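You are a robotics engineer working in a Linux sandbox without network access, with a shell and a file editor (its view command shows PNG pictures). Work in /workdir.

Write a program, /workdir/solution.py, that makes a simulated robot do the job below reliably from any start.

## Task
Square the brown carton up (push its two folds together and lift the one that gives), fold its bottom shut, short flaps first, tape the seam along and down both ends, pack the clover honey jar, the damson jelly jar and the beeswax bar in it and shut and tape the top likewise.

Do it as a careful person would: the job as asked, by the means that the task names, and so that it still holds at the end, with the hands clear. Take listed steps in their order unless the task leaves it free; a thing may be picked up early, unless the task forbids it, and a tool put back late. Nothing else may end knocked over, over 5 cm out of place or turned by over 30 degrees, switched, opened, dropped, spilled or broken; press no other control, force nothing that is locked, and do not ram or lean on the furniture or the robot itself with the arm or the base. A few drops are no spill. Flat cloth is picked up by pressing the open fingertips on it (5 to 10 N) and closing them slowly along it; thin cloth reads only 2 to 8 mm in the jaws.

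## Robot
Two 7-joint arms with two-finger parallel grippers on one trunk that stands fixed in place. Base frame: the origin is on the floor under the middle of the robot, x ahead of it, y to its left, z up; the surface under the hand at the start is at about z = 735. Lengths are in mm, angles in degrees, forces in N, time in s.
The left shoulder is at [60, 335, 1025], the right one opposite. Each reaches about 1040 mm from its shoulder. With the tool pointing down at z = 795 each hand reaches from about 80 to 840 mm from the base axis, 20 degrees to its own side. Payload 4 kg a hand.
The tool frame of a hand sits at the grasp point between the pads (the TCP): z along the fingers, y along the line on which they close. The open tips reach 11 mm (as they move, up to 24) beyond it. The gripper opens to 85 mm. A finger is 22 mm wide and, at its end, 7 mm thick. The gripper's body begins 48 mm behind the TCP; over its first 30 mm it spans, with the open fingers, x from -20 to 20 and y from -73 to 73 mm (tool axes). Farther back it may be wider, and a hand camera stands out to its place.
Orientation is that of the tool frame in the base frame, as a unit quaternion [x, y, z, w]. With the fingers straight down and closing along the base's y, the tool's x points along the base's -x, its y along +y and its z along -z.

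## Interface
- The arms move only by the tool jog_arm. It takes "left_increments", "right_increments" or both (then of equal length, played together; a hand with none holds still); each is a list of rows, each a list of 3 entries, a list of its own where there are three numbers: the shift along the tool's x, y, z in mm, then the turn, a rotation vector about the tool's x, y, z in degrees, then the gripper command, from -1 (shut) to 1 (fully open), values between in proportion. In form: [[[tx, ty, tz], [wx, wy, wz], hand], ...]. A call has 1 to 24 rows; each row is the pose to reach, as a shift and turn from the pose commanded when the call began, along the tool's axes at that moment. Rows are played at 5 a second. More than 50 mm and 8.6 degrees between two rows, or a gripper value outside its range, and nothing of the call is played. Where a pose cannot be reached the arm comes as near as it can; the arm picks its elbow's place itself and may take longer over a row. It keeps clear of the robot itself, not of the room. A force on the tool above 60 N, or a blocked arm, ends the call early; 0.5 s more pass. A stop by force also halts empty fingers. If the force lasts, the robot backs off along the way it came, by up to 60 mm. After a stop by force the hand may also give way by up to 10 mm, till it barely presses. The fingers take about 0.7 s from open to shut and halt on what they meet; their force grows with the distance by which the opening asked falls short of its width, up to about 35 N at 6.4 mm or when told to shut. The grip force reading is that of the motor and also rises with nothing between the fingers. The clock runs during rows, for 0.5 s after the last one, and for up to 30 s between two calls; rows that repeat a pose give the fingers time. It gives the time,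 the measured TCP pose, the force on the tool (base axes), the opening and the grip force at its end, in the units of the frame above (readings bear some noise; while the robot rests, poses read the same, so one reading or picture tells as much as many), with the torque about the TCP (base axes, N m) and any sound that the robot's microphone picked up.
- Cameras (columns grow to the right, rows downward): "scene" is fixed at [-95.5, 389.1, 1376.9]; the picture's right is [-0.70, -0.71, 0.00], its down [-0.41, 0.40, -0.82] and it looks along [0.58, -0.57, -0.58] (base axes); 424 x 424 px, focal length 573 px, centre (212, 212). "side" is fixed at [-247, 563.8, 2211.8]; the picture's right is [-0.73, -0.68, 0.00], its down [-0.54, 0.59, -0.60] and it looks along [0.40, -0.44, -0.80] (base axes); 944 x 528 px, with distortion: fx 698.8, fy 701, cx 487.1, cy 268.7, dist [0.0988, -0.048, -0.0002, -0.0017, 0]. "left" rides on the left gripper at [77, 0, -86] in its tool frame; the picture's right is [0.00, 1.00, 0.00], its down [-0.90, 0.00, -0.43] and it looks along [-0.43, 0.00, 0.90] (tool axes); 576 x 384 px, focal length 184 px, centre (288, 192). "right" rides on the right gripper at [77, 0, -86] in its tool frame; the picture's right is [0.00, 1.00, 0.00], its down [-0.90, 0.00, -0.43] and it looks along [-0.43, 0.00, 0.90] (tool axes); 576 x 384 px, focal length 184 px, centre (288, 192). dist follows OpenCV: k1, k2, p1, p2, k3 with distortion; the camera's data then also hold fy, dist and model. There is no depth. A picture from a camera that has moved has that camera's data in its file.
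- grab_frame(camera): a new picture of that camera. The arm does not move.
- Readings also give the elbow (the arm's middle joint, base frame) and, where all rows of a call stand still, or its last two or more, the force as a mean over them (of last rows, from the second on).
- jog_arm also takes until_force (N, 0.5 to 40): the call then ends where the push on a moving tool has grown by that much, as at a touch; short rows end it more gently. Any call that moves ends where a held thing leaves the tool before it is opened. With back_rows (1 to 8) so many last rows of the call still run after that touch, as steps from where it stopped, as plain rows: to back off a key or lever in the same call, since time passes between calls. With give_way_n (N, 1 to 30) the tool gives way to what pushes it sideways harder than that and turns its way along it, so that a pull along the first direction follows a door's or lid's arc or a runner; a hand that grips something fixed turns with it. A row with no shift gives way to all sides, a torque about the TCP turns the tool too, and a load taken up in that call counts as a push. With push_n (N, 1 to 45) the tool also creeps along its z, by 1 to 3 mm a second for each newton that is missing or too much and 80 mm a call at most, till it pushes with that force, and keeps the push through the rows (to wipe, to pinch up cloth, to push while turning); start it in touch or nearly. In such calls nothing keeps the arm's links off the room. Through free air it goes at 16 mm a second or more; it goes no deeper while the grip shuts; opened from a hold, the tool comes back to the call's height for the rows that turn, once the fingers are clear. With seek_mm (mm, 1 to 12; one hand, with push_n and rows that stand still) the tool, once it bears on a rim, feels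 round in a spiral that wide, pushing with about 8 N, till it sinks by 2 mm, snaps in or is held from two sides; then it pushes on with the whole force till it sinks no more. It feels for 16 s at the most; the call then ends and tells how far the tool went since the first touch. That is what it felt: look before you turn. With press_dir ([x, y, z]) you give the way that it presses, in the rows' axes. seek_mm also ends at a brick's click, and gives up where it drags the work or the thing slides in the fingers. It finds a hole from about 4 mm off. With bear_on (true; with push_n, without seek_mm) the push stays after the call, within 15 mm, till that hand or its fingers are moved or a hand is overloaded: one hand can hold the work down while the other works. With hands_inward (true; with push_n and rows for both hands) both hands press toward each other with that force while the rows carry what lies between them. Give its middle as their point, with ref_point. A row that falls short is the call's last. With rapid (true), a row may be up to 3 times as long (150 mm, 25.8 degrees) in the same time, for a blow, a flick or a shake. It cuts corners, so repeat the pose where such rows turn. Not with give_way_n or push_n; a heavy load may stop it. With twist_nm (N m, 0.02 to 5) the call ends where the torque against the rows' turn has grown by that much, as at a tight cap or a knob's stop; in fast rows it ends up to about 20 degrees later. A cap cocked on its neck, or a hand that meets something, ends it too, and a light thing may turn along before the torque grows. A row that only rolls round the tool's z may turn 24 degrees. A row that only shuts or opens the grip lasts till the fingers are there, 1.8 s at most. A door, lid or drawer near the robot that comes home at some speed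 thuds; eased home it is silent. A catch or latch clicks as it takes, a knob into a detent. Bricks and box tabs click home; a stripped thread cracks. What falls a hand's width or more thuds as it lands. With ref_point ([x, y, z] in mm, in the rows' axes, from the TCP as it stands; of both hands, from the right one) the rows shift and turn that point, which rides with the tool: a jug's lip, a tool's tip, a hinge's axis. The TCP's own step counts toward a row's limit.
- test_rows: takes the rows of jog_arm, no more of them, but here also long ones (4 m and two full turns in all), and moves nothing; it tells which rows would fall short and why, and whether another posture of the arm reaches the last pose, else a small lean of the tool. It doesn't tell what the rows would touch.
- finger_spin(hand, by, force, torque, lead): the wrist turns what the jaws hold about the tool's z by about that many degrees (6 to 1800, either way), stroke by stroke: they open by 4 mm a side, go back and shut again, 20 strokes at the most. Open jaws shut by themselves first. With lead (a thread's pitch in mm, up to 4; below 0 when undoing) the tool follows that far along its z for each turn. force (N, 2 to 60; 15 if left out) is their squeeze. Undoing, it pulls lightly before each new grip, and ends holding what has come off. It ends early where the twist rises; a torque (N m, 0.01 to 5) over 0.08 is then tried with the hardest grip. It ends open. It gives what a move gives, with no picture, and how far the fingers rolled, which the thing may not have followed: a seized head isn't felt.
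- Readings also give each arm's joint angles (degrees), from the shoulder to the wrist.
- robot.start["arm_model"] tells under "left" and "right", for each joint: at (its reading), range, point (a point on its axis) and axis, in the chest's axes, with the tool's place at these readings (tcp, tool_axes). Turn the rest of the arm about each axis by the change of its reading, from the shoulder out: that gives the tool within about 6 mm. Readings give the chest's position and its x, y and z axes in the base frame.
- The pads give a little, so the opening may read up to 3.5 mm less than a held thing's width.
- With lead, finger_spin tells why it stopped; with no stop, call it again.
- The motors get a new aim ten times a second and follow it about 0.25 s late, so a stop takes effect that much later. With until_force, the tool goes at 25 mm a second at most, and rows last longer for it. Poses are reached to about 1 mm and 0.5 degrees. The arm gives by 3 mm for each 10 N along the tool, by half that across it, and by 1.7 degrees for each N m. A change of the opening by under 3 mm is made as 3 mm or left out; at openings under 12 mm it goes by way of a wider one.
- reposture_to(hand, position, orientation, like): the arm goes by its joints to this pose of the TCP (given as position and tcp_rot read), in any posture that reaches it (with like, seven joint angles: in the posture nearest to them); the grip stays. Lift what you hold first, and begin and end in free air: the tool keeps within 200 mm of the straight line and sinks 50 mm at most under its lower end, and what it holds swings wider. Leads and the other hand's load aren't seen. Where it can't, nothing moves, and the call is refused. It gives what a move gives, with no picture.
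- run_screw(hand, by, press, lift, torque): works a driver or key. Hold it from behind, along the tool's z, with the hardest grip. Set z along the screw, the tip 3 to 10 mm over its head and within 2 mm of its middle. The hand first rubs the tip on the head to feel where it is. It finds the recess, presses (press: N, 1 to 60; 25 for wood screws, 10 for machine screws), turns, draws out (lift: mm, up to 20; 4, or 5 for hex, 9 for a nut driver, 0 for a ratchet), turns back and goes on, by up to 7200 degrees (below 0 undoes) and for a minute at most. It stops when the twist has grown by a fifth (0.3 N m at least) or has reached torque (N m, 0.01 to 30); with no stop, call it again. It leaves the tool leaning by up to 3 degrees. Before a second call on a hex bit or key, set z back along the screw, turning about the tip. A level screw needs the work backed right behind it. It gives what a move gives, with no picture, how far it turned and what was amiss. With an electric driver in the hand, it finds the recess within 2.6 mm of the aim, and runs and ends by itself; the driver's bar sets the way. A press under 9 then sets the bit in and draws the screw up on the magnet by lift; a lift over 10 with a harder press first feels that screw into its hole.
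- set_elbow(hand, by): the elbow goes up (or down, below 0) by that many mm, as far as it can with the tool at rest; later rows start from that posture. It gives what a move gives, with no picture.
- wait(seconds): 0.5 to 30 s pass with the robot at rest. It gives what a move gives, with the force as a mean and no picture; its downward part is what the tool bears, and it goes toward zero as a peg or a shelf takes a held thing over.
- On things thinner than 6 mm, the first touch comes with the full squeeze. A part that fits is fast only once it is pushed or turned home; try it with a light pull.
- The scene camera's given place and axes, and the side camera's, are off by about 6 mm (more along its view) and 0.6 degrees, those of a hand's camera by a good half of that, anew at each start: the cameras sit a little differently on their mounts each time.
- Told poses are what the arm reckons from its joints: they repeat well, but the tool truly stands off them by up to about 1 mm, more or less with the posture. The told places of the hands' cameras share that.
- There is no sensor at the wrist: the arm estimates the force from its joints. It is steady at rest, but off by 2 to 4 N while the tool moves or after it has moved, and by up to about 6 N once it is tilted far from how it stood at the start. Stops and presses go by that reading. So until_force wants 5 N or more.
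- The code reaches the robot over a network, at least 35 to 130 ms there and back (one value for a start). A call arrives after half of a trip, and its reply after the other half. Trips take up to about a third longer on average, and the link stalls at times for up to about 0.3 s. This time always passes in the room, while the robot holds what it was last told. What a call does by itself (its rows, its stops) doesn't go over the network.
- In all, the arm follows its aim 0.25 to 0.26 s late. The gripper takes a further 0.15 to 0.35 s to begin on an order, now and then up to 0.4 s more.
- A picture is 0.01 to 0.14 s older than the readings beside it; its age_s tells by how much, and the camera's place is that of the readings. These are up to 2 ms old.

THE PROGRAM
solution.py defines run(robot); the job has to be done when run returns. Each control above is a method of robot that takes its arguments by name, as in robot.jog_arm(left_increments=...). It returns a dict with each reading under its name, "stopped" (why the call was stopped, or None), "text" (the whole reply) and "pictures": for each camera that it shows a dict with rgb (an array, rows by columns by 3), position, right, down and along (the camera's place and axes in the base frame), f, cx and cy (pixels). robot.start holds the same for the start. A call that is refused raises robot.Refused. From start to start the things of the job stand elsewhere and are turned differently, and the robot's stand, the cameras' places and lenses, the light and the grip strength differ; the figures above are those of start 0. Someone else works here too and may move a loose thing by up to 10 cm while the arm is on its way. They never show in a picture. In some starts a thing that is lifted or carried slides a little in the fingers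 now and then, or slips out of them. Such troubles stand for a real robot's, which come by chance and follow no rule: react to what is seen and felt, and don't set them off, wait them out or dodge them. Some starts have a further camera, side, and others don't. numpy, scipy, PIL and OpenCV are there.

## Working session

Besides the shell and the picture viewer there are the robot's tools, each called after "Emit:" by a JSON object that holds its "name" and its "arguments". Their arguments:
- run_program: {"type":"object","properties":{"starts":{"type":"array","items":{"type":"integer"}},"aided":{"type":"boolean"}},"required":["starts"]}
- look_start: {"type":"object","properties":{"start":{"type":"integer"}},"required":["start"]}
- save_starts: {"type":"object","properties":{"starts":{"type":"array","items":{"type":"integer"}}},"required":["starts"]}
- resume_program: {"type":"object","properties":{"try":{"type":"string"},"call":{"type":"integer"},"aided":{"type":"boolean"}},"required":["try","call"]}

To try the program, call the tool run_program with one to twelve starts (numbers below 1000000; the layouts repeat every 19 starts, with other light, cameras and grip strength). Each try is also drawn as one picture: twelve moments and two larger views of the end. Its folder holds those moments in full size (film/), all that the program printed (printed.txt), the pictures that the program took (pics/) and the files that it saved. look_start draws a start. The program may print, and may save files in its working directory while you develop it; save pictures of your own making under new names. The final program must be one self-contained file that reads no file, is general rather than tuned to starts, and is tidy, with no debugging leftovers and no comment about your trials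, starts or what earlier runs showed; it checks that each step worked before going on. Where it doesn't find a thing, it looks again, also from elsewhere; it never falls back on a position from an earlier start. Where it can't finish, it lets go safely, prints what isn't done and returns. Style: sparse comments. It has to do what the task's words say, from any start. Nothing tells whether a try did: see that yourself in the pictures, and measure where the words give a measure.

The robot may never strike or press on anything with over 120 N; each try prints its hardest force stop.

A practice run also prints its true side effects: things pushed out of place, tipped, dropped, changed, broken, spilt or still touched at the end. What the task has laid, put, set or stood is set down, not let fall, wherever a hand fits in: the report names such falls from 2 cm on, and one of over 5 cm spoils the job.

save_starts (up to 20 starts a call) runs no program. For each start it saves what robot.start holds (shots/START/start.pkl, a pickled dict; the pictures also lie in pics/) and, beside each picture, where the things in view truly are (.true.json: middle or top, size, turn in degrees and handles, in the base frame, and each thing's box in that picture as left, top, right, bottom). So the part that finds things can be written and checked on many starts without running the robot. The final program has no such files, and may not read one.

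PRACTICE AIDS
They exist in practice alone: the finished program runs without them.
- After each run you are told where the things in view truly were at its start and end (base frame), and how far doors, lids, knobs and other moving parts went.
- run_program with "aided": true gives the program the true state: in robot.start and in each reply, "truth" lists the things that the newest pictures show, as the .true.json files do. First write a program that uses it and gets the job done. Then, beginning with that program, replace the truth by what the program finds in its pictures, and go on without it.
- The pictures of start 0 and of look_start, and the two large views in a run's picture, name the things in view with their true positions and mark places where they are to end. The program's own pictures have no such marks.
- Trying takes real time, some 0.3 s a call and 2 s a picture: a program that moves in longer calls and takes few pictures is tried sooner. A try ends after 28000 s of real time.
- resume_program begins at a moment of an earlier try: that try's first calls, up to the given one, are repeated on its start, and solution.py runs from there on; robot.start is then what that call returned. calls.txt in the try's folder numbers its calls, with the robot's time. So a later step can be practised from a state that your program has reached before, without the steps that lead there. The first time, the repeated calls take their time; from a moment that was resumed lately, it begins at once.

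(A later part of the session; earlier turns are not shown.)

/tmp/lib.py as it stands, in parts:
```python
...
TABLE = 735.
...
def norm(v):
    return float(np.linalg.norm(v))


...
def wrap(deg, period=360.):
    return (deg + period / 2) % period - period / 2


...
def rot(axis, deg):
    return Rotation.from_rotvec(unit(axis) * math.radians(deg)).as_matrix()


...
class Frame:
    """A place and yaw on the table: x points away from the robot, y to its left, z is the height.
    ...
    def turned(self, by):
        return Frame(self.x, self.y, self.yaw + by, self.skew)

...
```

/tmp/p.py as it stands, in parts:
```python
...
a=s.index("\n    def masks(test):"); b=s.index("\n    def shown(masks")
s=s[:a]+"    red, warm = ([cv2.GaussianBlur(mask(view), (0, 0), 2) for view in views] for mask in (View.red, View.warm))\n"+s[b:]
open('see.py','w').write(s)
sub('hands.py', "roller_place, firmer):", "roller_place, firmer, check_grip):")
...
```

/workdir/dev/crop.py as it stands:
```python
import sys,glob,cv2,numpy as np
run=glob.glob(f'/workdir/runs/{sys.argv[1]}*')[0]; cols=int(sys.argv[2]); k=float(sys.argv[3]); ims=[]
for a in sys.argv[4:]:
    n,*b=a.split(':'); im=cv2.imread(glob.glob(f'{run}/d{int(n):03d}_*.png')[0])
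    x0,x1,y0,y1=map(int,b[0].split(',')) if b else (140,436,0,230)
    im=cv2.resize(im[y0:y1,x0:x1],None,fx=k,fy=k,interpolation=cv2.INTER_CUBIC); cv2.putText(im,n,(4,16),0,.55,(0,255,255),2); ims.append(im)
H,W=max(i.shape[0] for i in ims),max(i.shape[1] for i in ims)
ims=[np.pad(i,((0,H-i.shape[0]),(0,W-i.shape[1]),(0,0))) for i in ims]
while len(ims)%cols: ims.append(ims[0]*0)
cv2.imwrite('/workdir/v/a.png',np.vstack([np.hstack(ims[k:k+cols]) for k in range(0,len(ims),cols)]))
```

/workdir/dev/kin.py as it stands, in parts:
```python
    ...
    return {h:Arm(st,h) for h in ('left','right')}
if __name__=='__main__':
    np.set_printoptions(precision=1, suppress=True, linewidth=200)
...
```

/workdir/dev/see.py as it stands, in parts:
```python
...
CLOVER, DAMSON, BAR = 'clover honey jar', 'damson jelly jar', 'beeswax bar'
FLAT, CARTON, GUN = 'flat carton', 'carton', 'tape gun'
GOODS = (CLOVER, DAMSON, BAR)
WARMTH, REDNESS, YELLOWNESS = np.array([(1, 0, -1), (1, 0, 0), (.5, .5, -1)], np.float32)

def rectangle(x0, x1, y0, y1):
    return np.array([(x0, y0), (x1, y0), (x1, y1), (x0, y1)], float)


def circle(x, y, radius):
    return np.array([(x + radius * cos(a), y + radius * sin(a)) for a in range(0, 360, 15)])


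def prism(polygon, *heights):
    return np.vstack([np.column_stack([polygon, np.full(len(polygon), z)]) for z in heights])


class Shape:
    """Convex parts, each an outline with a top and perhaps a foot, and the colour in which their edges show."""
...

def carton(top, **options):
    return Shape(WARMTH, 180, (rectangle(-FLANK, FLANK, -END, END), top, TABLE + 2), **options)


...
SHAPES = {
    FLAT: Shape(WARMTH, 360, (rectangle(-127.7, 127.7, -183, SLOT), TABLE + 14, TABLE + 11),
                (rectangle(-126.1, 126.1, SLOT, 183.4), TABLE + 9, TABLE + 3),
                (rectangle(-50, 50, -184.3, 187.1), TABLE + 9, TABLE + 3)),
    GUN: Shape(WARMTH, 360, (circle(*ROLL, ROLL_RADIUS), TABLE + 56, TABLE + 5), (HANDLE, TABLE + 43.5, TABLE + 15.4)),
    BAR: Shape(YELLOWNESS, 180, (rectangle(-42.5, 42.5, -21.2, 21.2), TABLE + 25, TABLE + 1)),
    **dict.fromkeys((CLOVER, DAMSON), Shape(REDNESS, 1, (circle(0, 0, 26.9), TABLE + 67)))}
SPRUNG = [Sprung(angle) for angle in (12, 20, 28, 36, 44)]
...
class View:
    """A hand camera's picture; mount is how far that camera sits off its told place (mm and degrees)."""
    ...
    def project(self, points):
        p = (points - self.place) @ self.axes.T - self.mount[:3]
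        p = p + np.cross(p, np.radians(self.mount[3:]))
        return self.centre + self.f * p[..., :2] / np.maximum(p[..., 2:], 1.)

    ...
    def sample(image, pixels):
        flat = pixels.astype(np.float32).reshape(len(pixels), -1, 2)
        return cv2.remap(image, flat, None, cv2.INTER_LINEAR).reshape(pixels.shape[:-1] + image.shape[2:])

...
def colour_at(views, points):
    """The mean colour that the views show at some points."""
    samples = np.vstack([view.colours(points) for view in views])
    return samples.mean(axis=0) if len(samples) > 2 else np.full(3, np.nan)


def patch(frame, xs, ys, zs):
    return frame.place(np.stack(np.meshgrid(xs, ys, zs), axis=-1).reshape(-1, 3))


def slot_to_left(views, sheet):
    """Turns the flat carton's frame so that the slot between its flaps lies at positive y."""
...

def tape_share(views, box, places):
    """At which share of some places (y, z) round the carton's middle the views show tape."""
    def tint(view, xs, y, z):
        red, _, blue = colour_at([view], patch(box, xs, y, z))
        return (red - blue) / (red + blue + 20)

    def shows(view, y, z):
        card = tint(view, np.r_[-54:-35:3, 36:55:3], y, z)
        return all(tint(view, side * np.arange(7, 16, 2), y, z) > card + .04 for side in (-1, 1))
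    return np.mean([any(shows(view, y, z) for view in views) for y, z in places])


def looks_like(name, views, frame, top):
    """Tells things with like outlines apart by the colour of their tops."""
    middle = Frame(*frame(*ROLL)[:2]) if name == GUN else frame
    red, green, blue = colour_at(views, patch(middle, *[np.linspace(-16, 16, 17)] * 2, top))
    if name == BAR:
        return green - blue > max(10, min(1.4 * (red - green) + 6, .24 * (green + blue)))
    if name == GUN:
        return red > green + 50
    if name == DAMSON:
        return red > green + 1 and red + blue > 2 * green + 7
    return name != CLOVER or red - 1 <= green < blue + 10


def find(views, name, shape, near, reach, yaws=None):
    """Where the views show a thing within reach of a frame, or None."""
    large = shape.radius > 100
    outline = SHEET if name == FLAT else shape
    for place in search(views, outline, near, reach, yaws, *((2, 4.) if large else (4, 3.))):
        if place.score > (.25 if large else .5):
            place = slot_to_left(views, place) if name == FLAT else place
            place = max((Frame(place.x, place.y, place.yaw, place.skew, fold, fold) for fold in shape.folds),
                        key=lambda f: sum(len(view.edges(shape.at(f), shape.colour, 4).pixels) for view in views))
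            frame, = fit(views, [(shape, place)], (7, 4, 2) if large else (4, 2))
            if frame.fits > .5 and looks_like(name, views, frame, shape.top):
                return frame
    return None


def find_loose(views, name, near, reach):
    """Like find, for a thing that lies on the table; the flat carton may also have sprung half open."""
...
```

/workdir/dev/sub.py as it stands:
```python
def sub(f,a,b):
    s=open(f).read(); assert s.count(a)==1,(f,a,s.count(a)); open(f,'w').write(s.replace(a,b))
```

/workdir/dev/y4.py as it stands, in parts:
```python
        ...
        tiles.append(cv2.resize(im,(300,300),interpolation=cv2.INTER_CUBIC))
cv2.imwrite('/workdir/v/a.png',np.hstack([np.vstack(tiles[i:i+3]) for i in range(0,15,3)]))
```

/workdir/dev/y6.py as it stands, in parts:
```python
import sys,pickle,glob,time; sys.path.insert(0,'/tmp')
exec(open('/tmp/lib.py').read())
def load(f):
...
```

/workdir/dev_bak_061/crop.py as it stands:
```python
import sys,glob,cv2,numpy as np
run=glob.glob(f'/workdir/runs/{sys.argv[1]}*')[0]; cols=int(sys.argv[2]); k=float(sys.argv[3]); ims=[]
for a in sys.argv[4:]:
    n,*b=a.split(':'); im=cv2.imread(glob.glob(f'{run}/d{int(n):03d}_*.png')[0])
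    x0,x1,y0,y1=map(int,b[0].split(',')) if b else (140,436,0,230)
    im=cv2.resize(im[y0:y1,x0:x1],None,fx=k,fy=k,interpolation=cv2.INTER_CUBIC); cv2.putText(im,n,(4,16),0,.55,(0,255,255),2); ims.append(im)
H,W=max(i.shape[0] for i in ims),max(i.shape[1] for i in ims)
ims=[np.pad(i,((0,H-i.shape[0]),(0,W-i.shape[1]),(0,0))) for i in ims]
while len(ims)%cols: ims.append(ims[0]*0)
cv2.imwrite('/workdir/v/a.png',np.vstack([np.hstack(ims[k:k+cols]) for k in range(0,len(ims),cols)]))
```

```bash
cd /workdir/dev; cat core.py see.py plan.py hands.py > /tmp/lib.py; cat > z1.py <<'E'
import sys,pickle,glob,time
exec(open('/tmp/lib.py').read())
def load(f):
    D=pickle.load(open(f,'rb')); return View(D['pic'],D['mount'] if D['mount'] is not None else np.zeros(6),D['gap']), {x['name']:x for x in D['truth'] or []}
if __name__=='__main__':
  ims=[]
  for run in ['067_start60']+[f'068_start{s}' for s in (1,2,3,5)]:
    seen={}
    for f in sorted(glob.glob(f'/workdir/runs/{run}/d*_left.pkl')):
        v,T=load(f)
        for n in (CLOVER,DAMSON):
            t=T.get(n)
            if t and t.get('tilt'):
                c=np.array(t['centre']); px=v.project(c); d=norm(v.place-c)
                if v.sample(v.clear,px[None])[0]>.9: seen.setdefault(n,[]).append((d,f,px))
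    for n,l in seen.items():
        l.sort(key=lambda x:x[0])
        for d,f,px in (l[0],l[len(l)//2]):
            im=np.pad(cv2.imread(f[:-3]+'png'),((40,40),(40,40),(0,0))); x,y=np.int32(px)+40
            im=cv2.resize(im[y-32:y+32,x-32:x+32],None,fx=4,fy=4,interpolation=cv2.INTER_CUBIC); cv2.putText(im,run[-7:]+f[-13:-9],(4,16),0,.5,(0,255,255),1); ims.append(im)
  while len(ims)%6: ims.append(ims[0]*0)
  cv2.imwrite('/workdir/v/a.png',np.vstack([np.hstack(ims[k:k+6]) for k in range(0,len(ims),6)]))
E
python3 z1.py
```

```text
(no output)
```

View /workdir/v/a.png

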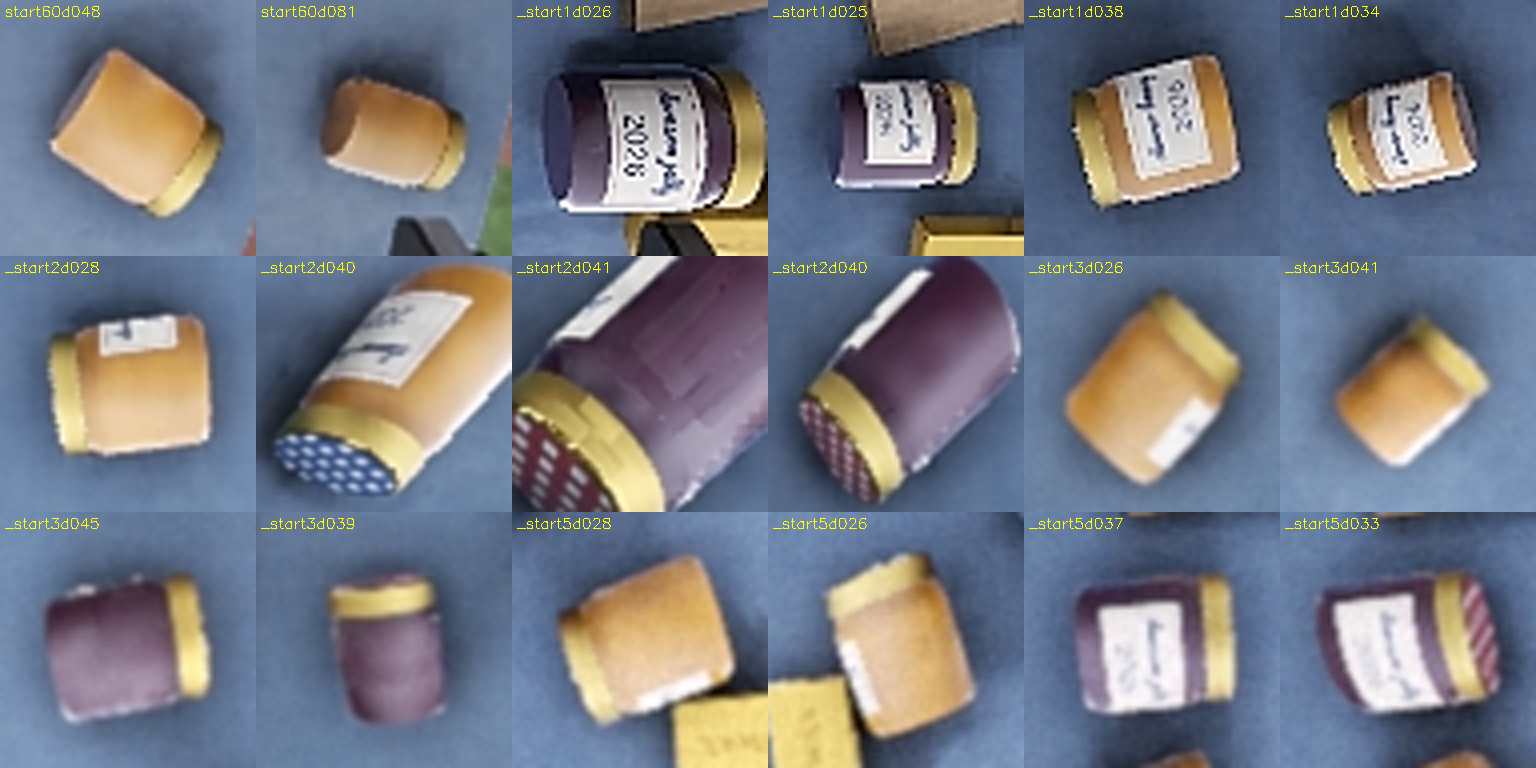

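```bash
cd /workdir/dev; cp -r /workdir/dev /workdir/dev_bak_068; python3 - <<'E'
from sub import sub
sub('see.py',"""FLAT, CARTON, GUN = 'flat carton', 'carton', 'tape gun'
GOODS = (CLOVER, DAMSON, BAR)
WARMTH, REDNESS, YELLOWNESS = np.array([(1, 0, -1), (1, 0, 0), (.5, .5, -1)], np.float32)""",
"""FLAT, CARTON, GUN, FALLEN = 'flat carton', 'carton', 'tape gun', 'fallen jar'
JARS, GOODS = (CLOVER, DAMSON), (CLOVER, DAMSON, BAR)
WARMTH, REDNESS, YELLOWNESS, ROSINESS = np.array([(1, 0, -1), (1, 0, 0), (.5, .5, -1), (1.5, -1, -.5)], np.float32)""")
sub('see.py','''def carton(top, **options):''','''class Lying(Shape):
    """A jar on its side, with the lid at positive x."""

    def __init__(self):
        super().__init__(ROSINESS, 180, (rectangle(-33, 33, -27, 27), TABLE + 27))
        self.parts = [np.vstack([prism(circle(0, 0, 27), -32, 14), prism(circle(0, 0, 25), 32)]) @ rot(Y, 90).T + Z * self.top]


def carton(top, **options):''')
sub('see.py',"""    **dict.fromkeys((CLOVER, DAMSON), Shape(REDNESS, 1, (circle(0, 0, 26.9), TABLE + 67)))}""","""    FALLEN: Lying(), **dict.fromkeys(JARS, Shape(REDNESS, 1, (circle(0, 0, 26.9), TABLE + 67)))}""")
sub('see.py','''def tape_share(''','''def lid_ahead(views, jar):
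    """How much more the end of a lying jar at positive x looks like the golden lid than the other one does."""
    def gold(side):
        red, green, blue = colour_at(views, patch(jar, side * np.arange(24, 31, 2), np.arange(-12, 13, 3), TABLE + 51))
        return min(green - blue, 3 * green - 2 * red - blue)
    return np.nan_to_num(gold(1) - max(gold(-1), -10))


def tape_share(''')
sub('see.py',"""    if name == DAMSON:
        return red > green + 1""","""    if name == FALLEN:
        return lid_ahead(views, frame) > 20
    if name == DAMSON:
        return red > green + 1""")
sub('see.py',"""            place = slot_to_left(views, place) if name == FLAT else place
""","""            if name == FLAT:
                place = slot_to_left(views, place)
            if name == FALLEN:
                place = max((place.turned(by) for by in range(0, 360, 90)), key=partial(lid_ahead, views))
""")
E
cat core.py see.py plan.py hands.py > /tmp/lib.py; cat > z2.py <<'E'
from z1 import *
for run in ['067_start60']+[f'068_start{s}' for s in (1,2,3,5)]:
    fs=sorted(glob.glob(f'/workdir/runs/{run}/d*_left.pkl'))
    if '067' in run: fs=fs[:32]
    for f in fs:
        v,T=load(f)
        for n in (CLOVER,DAMSON):
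            t=T.get(n)
            if t and t.get('tilt'):
                c=np.array(t['centre']); px=v.project(c); d=norm(v.place-c)
                if v.sample(v.clear,px[None])[0]<.9: continue
                near=Frame(c[0]+20,c[1]-15)
                r=find([v],FALLEN,SHAPES[FALLEN],near,45); u=find_loose([v],n,near,60)
                print(run[-7:],f[-13:-9],n[:3],'d%.0f'%d,r and '%.1f %.1f yaw %.0f (%.0f) fits %.2f seen %.2f lid %.0f'%(r.x-c[0],r.y-c[1],wrap(r.yaw),t['yaw'],r.fits,r.seen,lid_ahead([v],r)),'UPRIGHT %.2f'%u.fits if u else '')
E
python3 z2.py
```

```text
start60 d046 clo d465 -2.4 3.6 yaw 162 (-107) fits 1.00 seen 1.00 lid 32 
start60 d048 clo d373 -2.7 2.4 yaw 162 (-107) fits 1.00 seen 1.00 lid 34 
start60 d049 clo d411 -0.4 2.9 yaw 161 (-107) fits 1.00 seen 1.00 lid 37 
start60 d051 clo d465 -2.9 3.7 yaw 159 (-107) fits 1.00 seen 1.00 lid 47 
start60 d053 clo d499 None 
start60 d056 clo d465 -2.5 3.6 yaw 162 (-107) fits 1.00 seen 1.00 lid 28 
start60 d058 clo d374 -2.9 2.4 yaw 162 (-107) fits 1.00 seen 1.00 lid 39 
start60 d059 clo d411 0.1 3.0 yaw 160 (-107) fits 1.00 seen 1.00 lid 40 
start60 d061 clo d465 -2.5 3.6 yaw 162 (-107) fits 1.00 seen 1.00 lid 29 
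start60 d063 clo d499 None 
start60 d066 clo d466 -2.2 3.5 yaw 162 (-107) fits 1.00 seen 1.00 lid 32 
start60 d068 clo d374 -3.1 2.8 yaw 162 (-107) fits 1.00 seen 1.00 lid 48 
start60 d069 clo d411 -0.4 2.8 yaw 160 (-107) fits 1.00 seen 1.00 lid 36 
_start1 d018 dam d414 1.5 0.8 yaw -165 (106) fits 0.97 seen 1.00 lid 29 UPRIGHT 0.67
_start1 d020 dam d444 0.4 2.3 yaw -166 (106) fits 0.97 seen 1.00 lid 30 UPRIGHT 0.54
_start1 d022 dam d461 -0.8 1.2 yaw -163 (106) fits 0.97 seen 0.94 lid 28 UPRIGHT 0.62
_start1 d024 dam d365 -0.6 -0.2 yaw -165 (106) fits 0.95 seen 1.00 lid 34 UPRIGHT 0.73
_start1 d025 dam d404 -1.6 0.7 yaw -163 (106) fits 0.82 seen 1.00 lid 33 UPRIGHT 0.79
_start1 d026 dam d300 None 
_start1 d027 dam d403 -1.6 1.2 yaw -162 (106) fits 0.84 seen 1.00 lid 33 UPRIGHT 0.75
_start1 d028 dam d301 None 
_start1 d029 dam d403 -1.9 1.5 yaw -162 (106) fits 0.87 seen 1.00 lid 28 UPRIGHT 0.75
_start1 d030 dam d401 -1.2 1.2 yaw -164 (106) fits 0.97 seen 1.00 lid 31 UPRIGHT 0.75
_start1 d031 dam d301 None 
_start1 d032 clo d454 4.6 1.0 yaw 14 (-76) fits 1.00 seen 1.00 lid 26 
_start1 d032 dam d414 1.4 0.5 yaw -165 (106) fits 1.00 seen 1.00 lid 32 UPRIGHT 0.75
_start1 d034 clo d412 4.3 1.9 yaw 13 (-76) fits 0.92 seen 1.00 lid 37 
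_start1 d034 dam d444 -0.5 2.0 yaw -162 (106) fits 0.97 seen 1.00 lid 29 UPRIGHT 0.54
_start1 d036 clo d395 1.3 0.5 yaw 14 (-76) fits 1.00 seen 1.00 lid 33 
_start1 d036 dam d461 -0.5 0.9 yaw -163 (106) fits 0.97 seen 0.94 lid 26 UPRIGHT 0.71
_start1 d038 clo d365 1.9 1.4 yaw 14 (-76) fits 0.98 seen 1.00 lid 33 
_start1 d038 dam d412 -2.0 1.5 yaw -164 (106) fits 0.83 seen 1.00 lid 28 UPRIGHT 0.58
_start2 d022 clo d456 2.4 3.4 yaw 7 (96) fits 0.90 seen 1.00 lid 39 
_start2 d024 clo d501 -1.9 2.7 yaw 8 (96) fits 0.90 seen 1.00 lid 31 
_start2 d026 clo d503 None 
_start2 d028 clo d364 1.3 1.7 yaw 6 (96) fits 0.85 seen 1.00 lid 43 
_start2 d029 clo d427 -1.6 2.5 yaw 8 (96) fits 0.89 seen 1.00 lid 28 
_start2 d031 clo d456 2.2 3.5 yaw 7 (96) fits 0.90 seen 1.00 lid 38 
_start2 d031 dam d421 2.6 1.4 yaw -14 (78) fits 0.82 seen 1.00 lid 33 
_start2 d033 clo d501 -1.6 2.5 yaw 8 (96) fits 0.90 seen 1.00 lid 32 
_start2 d033 dam d403 0.2 2.3 yaw -11 (78) fits 1.00 seen 1.00 lid 38 
_start2 d035 clo d503 None 
_start2 d035 dam d412 0.0 1.0 yaw -11 (78) fits 1.00 seen 1.00 lid 49 UPRIGHT 0.62
_start2 d037 clo d434 -2.2 2.7 yaw 9 (96) fits 0.91 seen 0.92 lid 31 
_start2 d037 dam d365 1.2 0.9 yaw -12 (78) fits 0.95 seen 1.00 lid 37 
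_start2 d038 clo d479 None 
_start2 d038 dam d383 -1.3 0.9 yaw -11 (78) fits 0.96 seen 1.00 lid 41 
_start2 d039 dam d229 None 
_start2 d040 clo d479 None 
_start2 d040 dam d382 -1.2 1.0 yaw -11 (78) fits 0.96 seen 1.00 lid 43 
_start2 d041 dam d229 None 
_start2 d042 clo d478 None 
_start2 d042 dam d382 -1.1 1.1 yaw -11 (78) fits 0.95 seen 1.00 lid 44 
_start2 d043 dam d232 None 
_start3 d020 clo d395 3.6 3.3 yaw -132 (138) fits 1.00 seen 1.00 lid 39 
_start3 d022 clo d432 1.0 1.0 yaw -133 (138) fits 1.00 seen 1.00 lid 41 
_start3 d024 clo d470 0.8 0.1 yaw -135 (138) fits 1.00 seen 1.00 lid 28 
_start3 d026 clo d363 0.3 0.7 yaw -133 (138) fits 1.00 seen 1.00 lid 43 
_start3 d027 clo d472 -0.5 1.3 yaw -136 (138) fits 1.00 seen 1.00 lid 32 
_start3 d029 clo d472 -0.3 2.0 yaw -135 (138) fits 1.00 seen 1.00 lid 28 
_start3 d031 clo d474 -0.4 2.0 yaw -135 (138) fits 1.00 seen 1.00 lid 33 
_start3 d033 clo d399 1.5 2.6 yaw -134 (138) fits 0.95 seen 1.00 lid 30 
_start3 d035 clo d399 2.0 2.6 yaw -134 (138) fits 0.97 seen 1.00 lid 32 
_start3 d037 clo d406 1.7 2.2 yaw -135 (138) fits 1.00 seen 1.00 lid 30 
_start3 d039 clo d395 3.6 2.8 yaw -132 (138) fits 1.00 seen 1.00 lid 36 
_start3 d039 dam d399 2.7 0.6 yaw -169 (-80) fits 1.00 seen 1.00 lid 41 UPRIGHT 0.67
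_start3 d041 clo d432 0.4 1.1 yaw -133 (138) fits 1.00 seen 1.00 lid 39 
_start3 d041 dam d396 -0.4 1.8 yaw -170 (-80) fits 1.00 seen 1.00 lid 31 
_start3 d043 clo d470 1.1 0.3 yaw -134 (138) fits 1.00 seen 1.00 lid 29 
_start3 d043 dam d442 -0.9 0.7 yaw -170 (-80) fits 1.00 seen 1.00 lid 20 
_start3 d045 clo d392 2.1 2.8 yaw -132 (138) fits 0.92 seen 1.00 lid 36 
_start3 d045 dam d364 0.4 1.5 yaw -170 (-80) fits 1.00 seen 1.00 lid 42 
_start5 d022 clo d480 1.4 0.5 yaw 22 (111) fits 0.94 seen 1.00 lid 24 
_start5 d024 clo d416 1.0 0.8 yaw 22 (111) fits 0.88 seen 1.00 lid 40 
_start5 d026 clo d390 -0.2 0.5 yaw 21 (111) fits 0.78 seen 1.00 lid 31 
_start5 d028 clo d365 -0.3 0.9 yaw 21 (111) fits 0.74 seen 1.00 lid 32 
_start5 d029 clo d369 -1.1 0.3 yaw 20 (111) fits 0.86 seen 1.00 lid 33 
_start5 d031 clo d480 1.5 0.6 yaw 21 (111) fits 0.95 seen 1.00 lid 24 
_start5 d031 dam d487 None UPRIGHT 0.79
_start5 d033 clo d415 1.0 0.9 yaw 21 (111) fits 0.90 seen 1.00 lid 32 
_start5 d033 dam d409 -1.4 1.3 yaw -170 (95) fits 0.98 seen 1.00 lid 32 UPRIGHT 0.57
_start5 d035 clo d389 -0.2 0.7 yaw 22 (111) fits 0.80 seen 1.00 lid 33 
_start5 d035 dam d398 -0.5 0.1 yaw -173 (95) fits 1.00 seen 1.00 lid 30 UPRIGHT 0.64
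_start5 d037 clo d379 -0.5 0.5 yaw 24 (111) fits 0.87 seen 1.00 lid 31 
_start5 d037 dam d365 -2.2 2.0 yaw -173 (95) fits 0.90 seen 1.00 lid 32 UPRIGHT 0.74
```

```bash
cd /workdir/dev; echo upright fits; grep -h "find .* jar [0-9]" ../runs/06[57]_*/log.txt | awk '{print $2, $(NF-2)}' | sort | uniq -c | awk '$3<0.9{printf "%s:%s:%s ",$2,$3,$1} {n+=$1} END{print "\n",n}'; cat > z3.py <<'E'
from z1 import *
for run in ['067_start60']+[f'068_start{s}' for s in (1,2,3,5)]:
    fs=sorted(glob.glob(f'/workdir/runs/{run}/d*_left.pkl')); k={}
    if '067' in run: fs=fs[:32]
    for f in fs:
        v,T=load(f)
        for n in (CLOVER,DAMSON):
            t=T.get(n)
            if t and t.get('tilt') and k.get(n,0)<2:
                c=np.array(t['centre']); px=v.project(c); d=norm(v.place-c)
                if v.sample(v.clear,px[None])[0]<.9: continue
                r=find([v],FALLEN,SHAPES[FALLEN],Frame(*c[:2]),25)
                if r:
                    k[n]=k.get(n,0)+1
                    print(run[-7:],n[:3],*[np.int32(colour_at([v],patch(r,x,np.arange(-12,13,3),TABLE+51))) for x in (-30,-26,20,24,28,32)])
E
python3 z3.py
```

```text
upright fits
clover:0.52:1 clover:0.54:2 clover:0.58:1 clover:0.61:2 clover:0.62:5 clover:0.66:1 clover:0.67:7 clover:0.69:2 clover:0.70:1 clover:0.71:10 clover:0.73:1 clover:0.74:1 clover:0.75:20 clover:0.77:5 clover:0.78:4 clover:0.79:21 clover:0.80:4 clover:0.81:4 clover:0.82:3 clover:0.83:14 clover:0.84:1 clover:0.85:5 clover:0.87:5 clover:0.88:15 clover:0.89:2 damson:0.79:1 damson:0.83:2 damson:0.84:1 damson:0.85:2 damson:0.87:3 damson:0.88:11 
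 642
start60 clo [223 182 134] [222 181 132] [212 180 128] [237 214 149] [238 220 161] [206 202 180]
start60 clo [211 168 108] [211 169 111] [209 179 119] [224 203 136] [226 208 147] [150 149 139]
_start1 dam [77 61 81] [71 57 74] [140 124 104] [188 170 111] [196 178 119] [75 53 36]
_start1 dam [110 104 125] [108  99 120] [114  99  96] [211 192 140] [206 187 125] [168 161 134]
_start1 clo [192 150 104] [188 149 105] [159 126  76] [179 154  92] [180 162 106] [139 136 118]
_start1 clo [202 158 103] [194 154 105] [180 150 100] [210 189 119] [216 199 135] [115 116 109]
_start2 clo [224 191 147] [225 191 145] [211 186 140] [232 215 151] [234 220 161] [169 171 159]
_start2 clo [204 185 166] [213 182 144] [212 188 154] [228 210 164] [230 216 161] [225 216 175]
_start2 dam [121 100 124] [119  97 122] [132 112  83] [186 166 103] [188 172 118] [134 133 124]
_start2 dam [117 100 123] [116  98 121] [132 117 101] [208 191 130] [211 194 129] [166 158 131]
_start3 clo [217 196 176] [250 218 172] [223 176 108] [231 196 120] [241 218 134] [241 222 147]
_start3 clo [225 196 165] [224 193 156] [203 169 110] [216 194 122] [218 200 129] [192 184 154]
_start3 dam [118 102 126] [123 101 123] [125 106  90] [208 188 123] [212 192 117] [193 174 123]
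_start3 dam [128 108 129] [129 110 130] [151 127  96] [202 177 106] [200 178 113] [134 131 120]
_start5 clo [225 187 132] [222 186 132] [210 184 134] [212 191 136] [208 194 151] [169 168 157]
_start5 clo [238 199 147] [236 198 146] [224 196 146] [251 236 178] [251 242 192] [185 187 179]
_start5 dam [86 64 89] [119 103 118] [172 154 128] [212 193 131] [216 199 138] [173 145 121]
_start5 dam [135 120 149] [139 121 148] [116  95 106] [196 177 134] [204 185 120] [201 187 147]
```

```bash
cd /workdir/dev; cat > z4.py <<'E'
from z1 import *
def col(v,u): return colour_at([v], patch(u, *[np.linspace(-16, 16, 17)] * 2, TABLE+67))
for run in sorted(glob.glob('/workdir/runs/06[578]_start*')):
    fs=sorted(glob.glob(f'{run}/d*_left.pkl')); out={0:[],1:[]}
    for f in (fs if run[-10:] in [f'068_start{s}' for s in (1,2,3,5)] else fs[:5]):
        v,T=load(f); t=T.get(DAMSON)
        if not t: continue
        c=np.array(t['centre']); px=v.project(c)
        if v.sample(v.clear,px[None])[0]<.9: continue
        u=find_loose([v],DAMSON,Frame(*c[:2]),40)
        if u:
            r,g,b=col(v,u); out[int(bool(t.get('tilt')))].append(((r-b)/(r-g),r-g))
    print(run[-11:],*[f'{k}: ratio {min(x[0] for x in l):.2f}..{max(x[0] for x in l):.2f} r-g {min(x[1] for x in l):.0f}..{max(x[1] for x in l):.0f} n{len(l)}' for k,l in out.items() if l])
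E
python3 z4.py
```

```text
065_start39 0: ratio 0.88..0.98 r-g 54..73 n5
065_start40 0: ratio 0.90..1.02 r-g 62..92 n5
065_start41 0: ratio 0.76..1.01 r-g 38..91 n5
065_start42 0: ratio 0.86..0.96 r-g 48..75 n5
065_start43 0: ratio 0.83..0.94 r-g 48..55 n5
065_start44 0: ratio 0.84..0.98 r-g 53..81 n5
065_start45 0: ratio 0.87..1.03 r-g 41..94 n5
065_start46 0: ratio 0.88..1.01 r-g 58..88 n4
065_start47 0: ratio 0.82..0.96 r-g 56..79 n3
065_start48 0: ratio 0.98..1.03 r-g 63..85 n5
065_start49 0: ratio 0.96..1.05 r-g 56..99 n5
065_start50 0: ratio 0.98..1.04 r-g 56..82 n5
067_start51 0: ratio 0.79..0.99 r-g 48..83 n5
067_start52 0: ratio 0.98..1.05 r-g 56..70 n4
067_start53 0: ratio 0.98..1.06 r-g 50..83 n5
067_start54 0: ratio 0.88..1.03 r-g 46..92 n5
067_start55 0: ratio 0.77..1.00 r-g 43..87 n5
067_start56 0: ratio 0.82..1.01 r-g 45..93 n5
067_start57 0: ratio 0.96..1.01 r-g 63..71 n5
067_start58 0: ratio 0.98..1.04 r-g 49..72 n5
067_start59 0: ratio 1.01..1.07 r-g 76..101 n5
067_start60 0: ratio 0.97..1.05 r-g 60..92 n5
067_start61 0: ratio 0.83..0.95 r-g 43..79 n5
067_start66 0: ratio 0.84..0.99 r-g 54..79 n3
/068_start0 0: ratio 0.95..1.02 r-g 62..81 n5
/068_start1 0: ratio 0.84..1.02 r-g 54..92 n11 1: ratio -1.09..0.49 r-g 5..10 n12
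/068_start2 0: ratio 0.89..1.02 r-g 52..89 n13 1: ratio 0.21..0.21 r-g 23..23 n1
/068_start3 0: ratio 0.94..1.01 r-g 59..87 n22 1: ratio 0.37..0.37 r-g 22..22 n1
/068_start4 0: ratio 0.81..0.94 r-g 48..75 n5
/068_start5 0: ratio 0.77..0.98 r-g 51..93 n20 1: ratio 0.19..0.34 r-g 7..9 n4
/068_start6 0: ratio 0.89..1.03 r-g 49..91 n5
/068_start7 0: ratio 0.89..1.01 r-g 43..76 n5
```

```bash
cd /workdir/dev; cat > z5.py <<'E'
from z1 import *
def col(v,u): return colour_at([v], patch(u, *[np.linspace(-16, 16, 17)] * 2, TABLE+67))
out=[]
for run in sorted(glob.glob('/workdir/runs/0[3-6]*_start*')):
    for f in sorted(glob.glob(f'{run}/d*_left.pkl'))[:14]:
        try: v,T=load(f)
        except Exception: continue
        t=T.get(DAMSON)
        if not t or t.get('tilt') or t['centre'][2]>769 or t['centre'][1]<-60: continue
        c=np.array(t['centre']); px=v.project(c+Z*33)
        if v.sample(v.clear,px[None])[0]<.9: continue
        r,g,b=col(v,Frame(*c[:2])); out.append((r-b,r-g,norm(v.place-c),f[14:]))
out=[o for o in out if o[0]==o[0]]
out.sort(); print(len(out)); [print('%.0f %.0f %.0f %s'%o) for o in out[:25]]
E
python3 z5.py
```

```text
1100
0 5 233 052_start15/d011_left.pkl
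0 1 258 052_start15/d035_left.pkl
0 3 413 052_start15/d003_left.pkl
1 9 263 052_start15/d008_left.pkl
5 14 375 052_start15/d012_left.pkl
23 35 431 058_start31/d038_left.pkl
24 37 395 057_start24/d005_left.pkl
27 32 282 055_start10/d032_left.pkl
27 39 429 057_start24/d003_left.pkl
27 34 387 053_start14/d003_left.pkl
28 41 429 057_start24/d021_left.pkl
28 41 429 057_start24/d012_left.pkl
29 42 429 057_start24/d019_left.pkl
29 42 429 057_start24/d007_left.pkl
29 43 429 057_start24/d029_left.pkl
29 42 429 057_start24/d033_left.pkl
29 42 284 058_start37/d009_left.pkl
30 39 282 067_start56/d009_left.pkl
30 39 440 057_start20/d019_left.pkl
30 39 407 065_start41/d005_left.pkl
31 44 429 057_start24/d016_left.pkl
31 41 280 057_start20/d034_left.pkl
32 46 235 062_start35/d012_left.pkl
32 46 236 063_start35/d012_left.pkl
32 46 236 058_start35/d012_left.pkl
```

```bash
cd /workdir/dev; python3 - <<'E'
from z1 import *
def col(v,u): return colour_at([v], patch(u, *[np.linspace(-16, 16, 17)] * 2, TABLE+67))
for f in sorted(glob.glob('/workdir/runs/052_start15/d*_left.pkl'))[:22]:
    v,T=load(f); t=T.get(DAMSON)
    if t: print(f[-13:],t['centre'],col(v,Frame(*t['centre'][:2])).round(), v.mount.round(1))
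E
python3 crop.py 052_start15 3 1.0 3:0,576,0,260 8:0,576,0,260 11:0,576,0,260
```

```text
d001_left.pkl [444.0, 205.0, 768.0] [243. 192. 193.] [0. 0. 0. 0. 0. 0.]
d003_left.pkl [444.0, 205.0, 768.0] [253. 251. 253.] [0. 0. 0. 0. 0. 0.]
d005_left.pkl [444.0, 205.0, 768.0] [244. 195. 197.] [0. 0. 0. 0. 0. 0.]
d007_left.pkl [444.0, 205.0, 768.0] [246. 186. 190.] [-1.5  5.5 -0.1  0.2  0.1 -0.1]
d008_left.pkl [444.0, 205.0, 768.0] [253. 244. 252.] [-1.5  5.5 -0.1  0.2  0.1 -0.1]
d009_left.pkl [444.0, 205.0, 768.0] [247. 212. 214.] [-1.5  5.5 -0.1  0.2  0.1 -0.1]
d010_left.pkl [444.0, 205.0, 768.0] [246. 178. 180.] [-1.5  5.5 -0.1  0.2  0.1 -0.1]
d011_left.pkl [444.0, 205.0, 768.0] [254. 249. 254.] [-1.5  5.5 -0.1  0.2  0.1 -0.1]
d012_left.pkl [444.0, 205.0, 768.0] [253. 239. 248.] [-1.5  5.5 -0.1  0.2  0.1 -0.1]
d028_left.pkl [444.0, 205.0, 768.0] [253. 247. 251.] [-1.5  5.5 -0.1  0.2  0.1 -0.1]
d034_left.pkl [444.0, 205.0, 768.0] [246. 193. 197.] [-1.5  5.5 -0.1  0.2  0.1 -0.1]
d035_left.pkl [444.0, 205.0, 768.0] [254. 253. 254.] [-1.5  5.5 -0.1  0.2  0.1 -0.1]
d036_left.pkl [444.0, 205.0, 768.0] [nan nan nan] [-1.5  5.5 -0.1  0.2  0.1 -0.1]
d037_left.pkl [444.0, 205.0, 768.0] [nan nan nan] [-1.5  5.5 -0.1  0.2  0.1 -0.1]
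d040_left.pkl [444.0, 205.0, 768.0] [244. 178. 178.] [-1.5  5.5 -0.1  0.2  0.1 -0.1]
d041_left.pkl [444.0, 205.0, 768.0] [248. 179. 183.] [-1.5  5.5 -0.1  0.2  0.1 -0.1]
d042_left.pkl [444.0, 205.0, 768.0] [253. 223. 236.] [-1.5  5.5 -0.1  0.2  0.1 -0.1]
d043_left.pkl [462.0, -243.0, 968.0] [nan nan nan] [-1.5  5.5 -0.1  0.2  0.1 -0.1]
d046_left.pkl [477.0, -274.0, 775.0] [nan nan nan] [-1.5  5.5 -0.1  0.2  0.1 -0.1]
d047_left.pkl [477.0, -274.0, 775.0] [nan nan nan] [-1.5  5.5 -0.1  0.2  0.1 -0.1]
d048_left.pkl [477.0, -274.0, 775.0] [nan nan nan] [-1.5  5.5 -0.1  0.2  0.1 -0.1]
d049_left.pkl [477.0, -274.0, 775.0] [247. 200. 208.] [-1.5  5.5 -0.1  0.2  0.1 -0.1]
```

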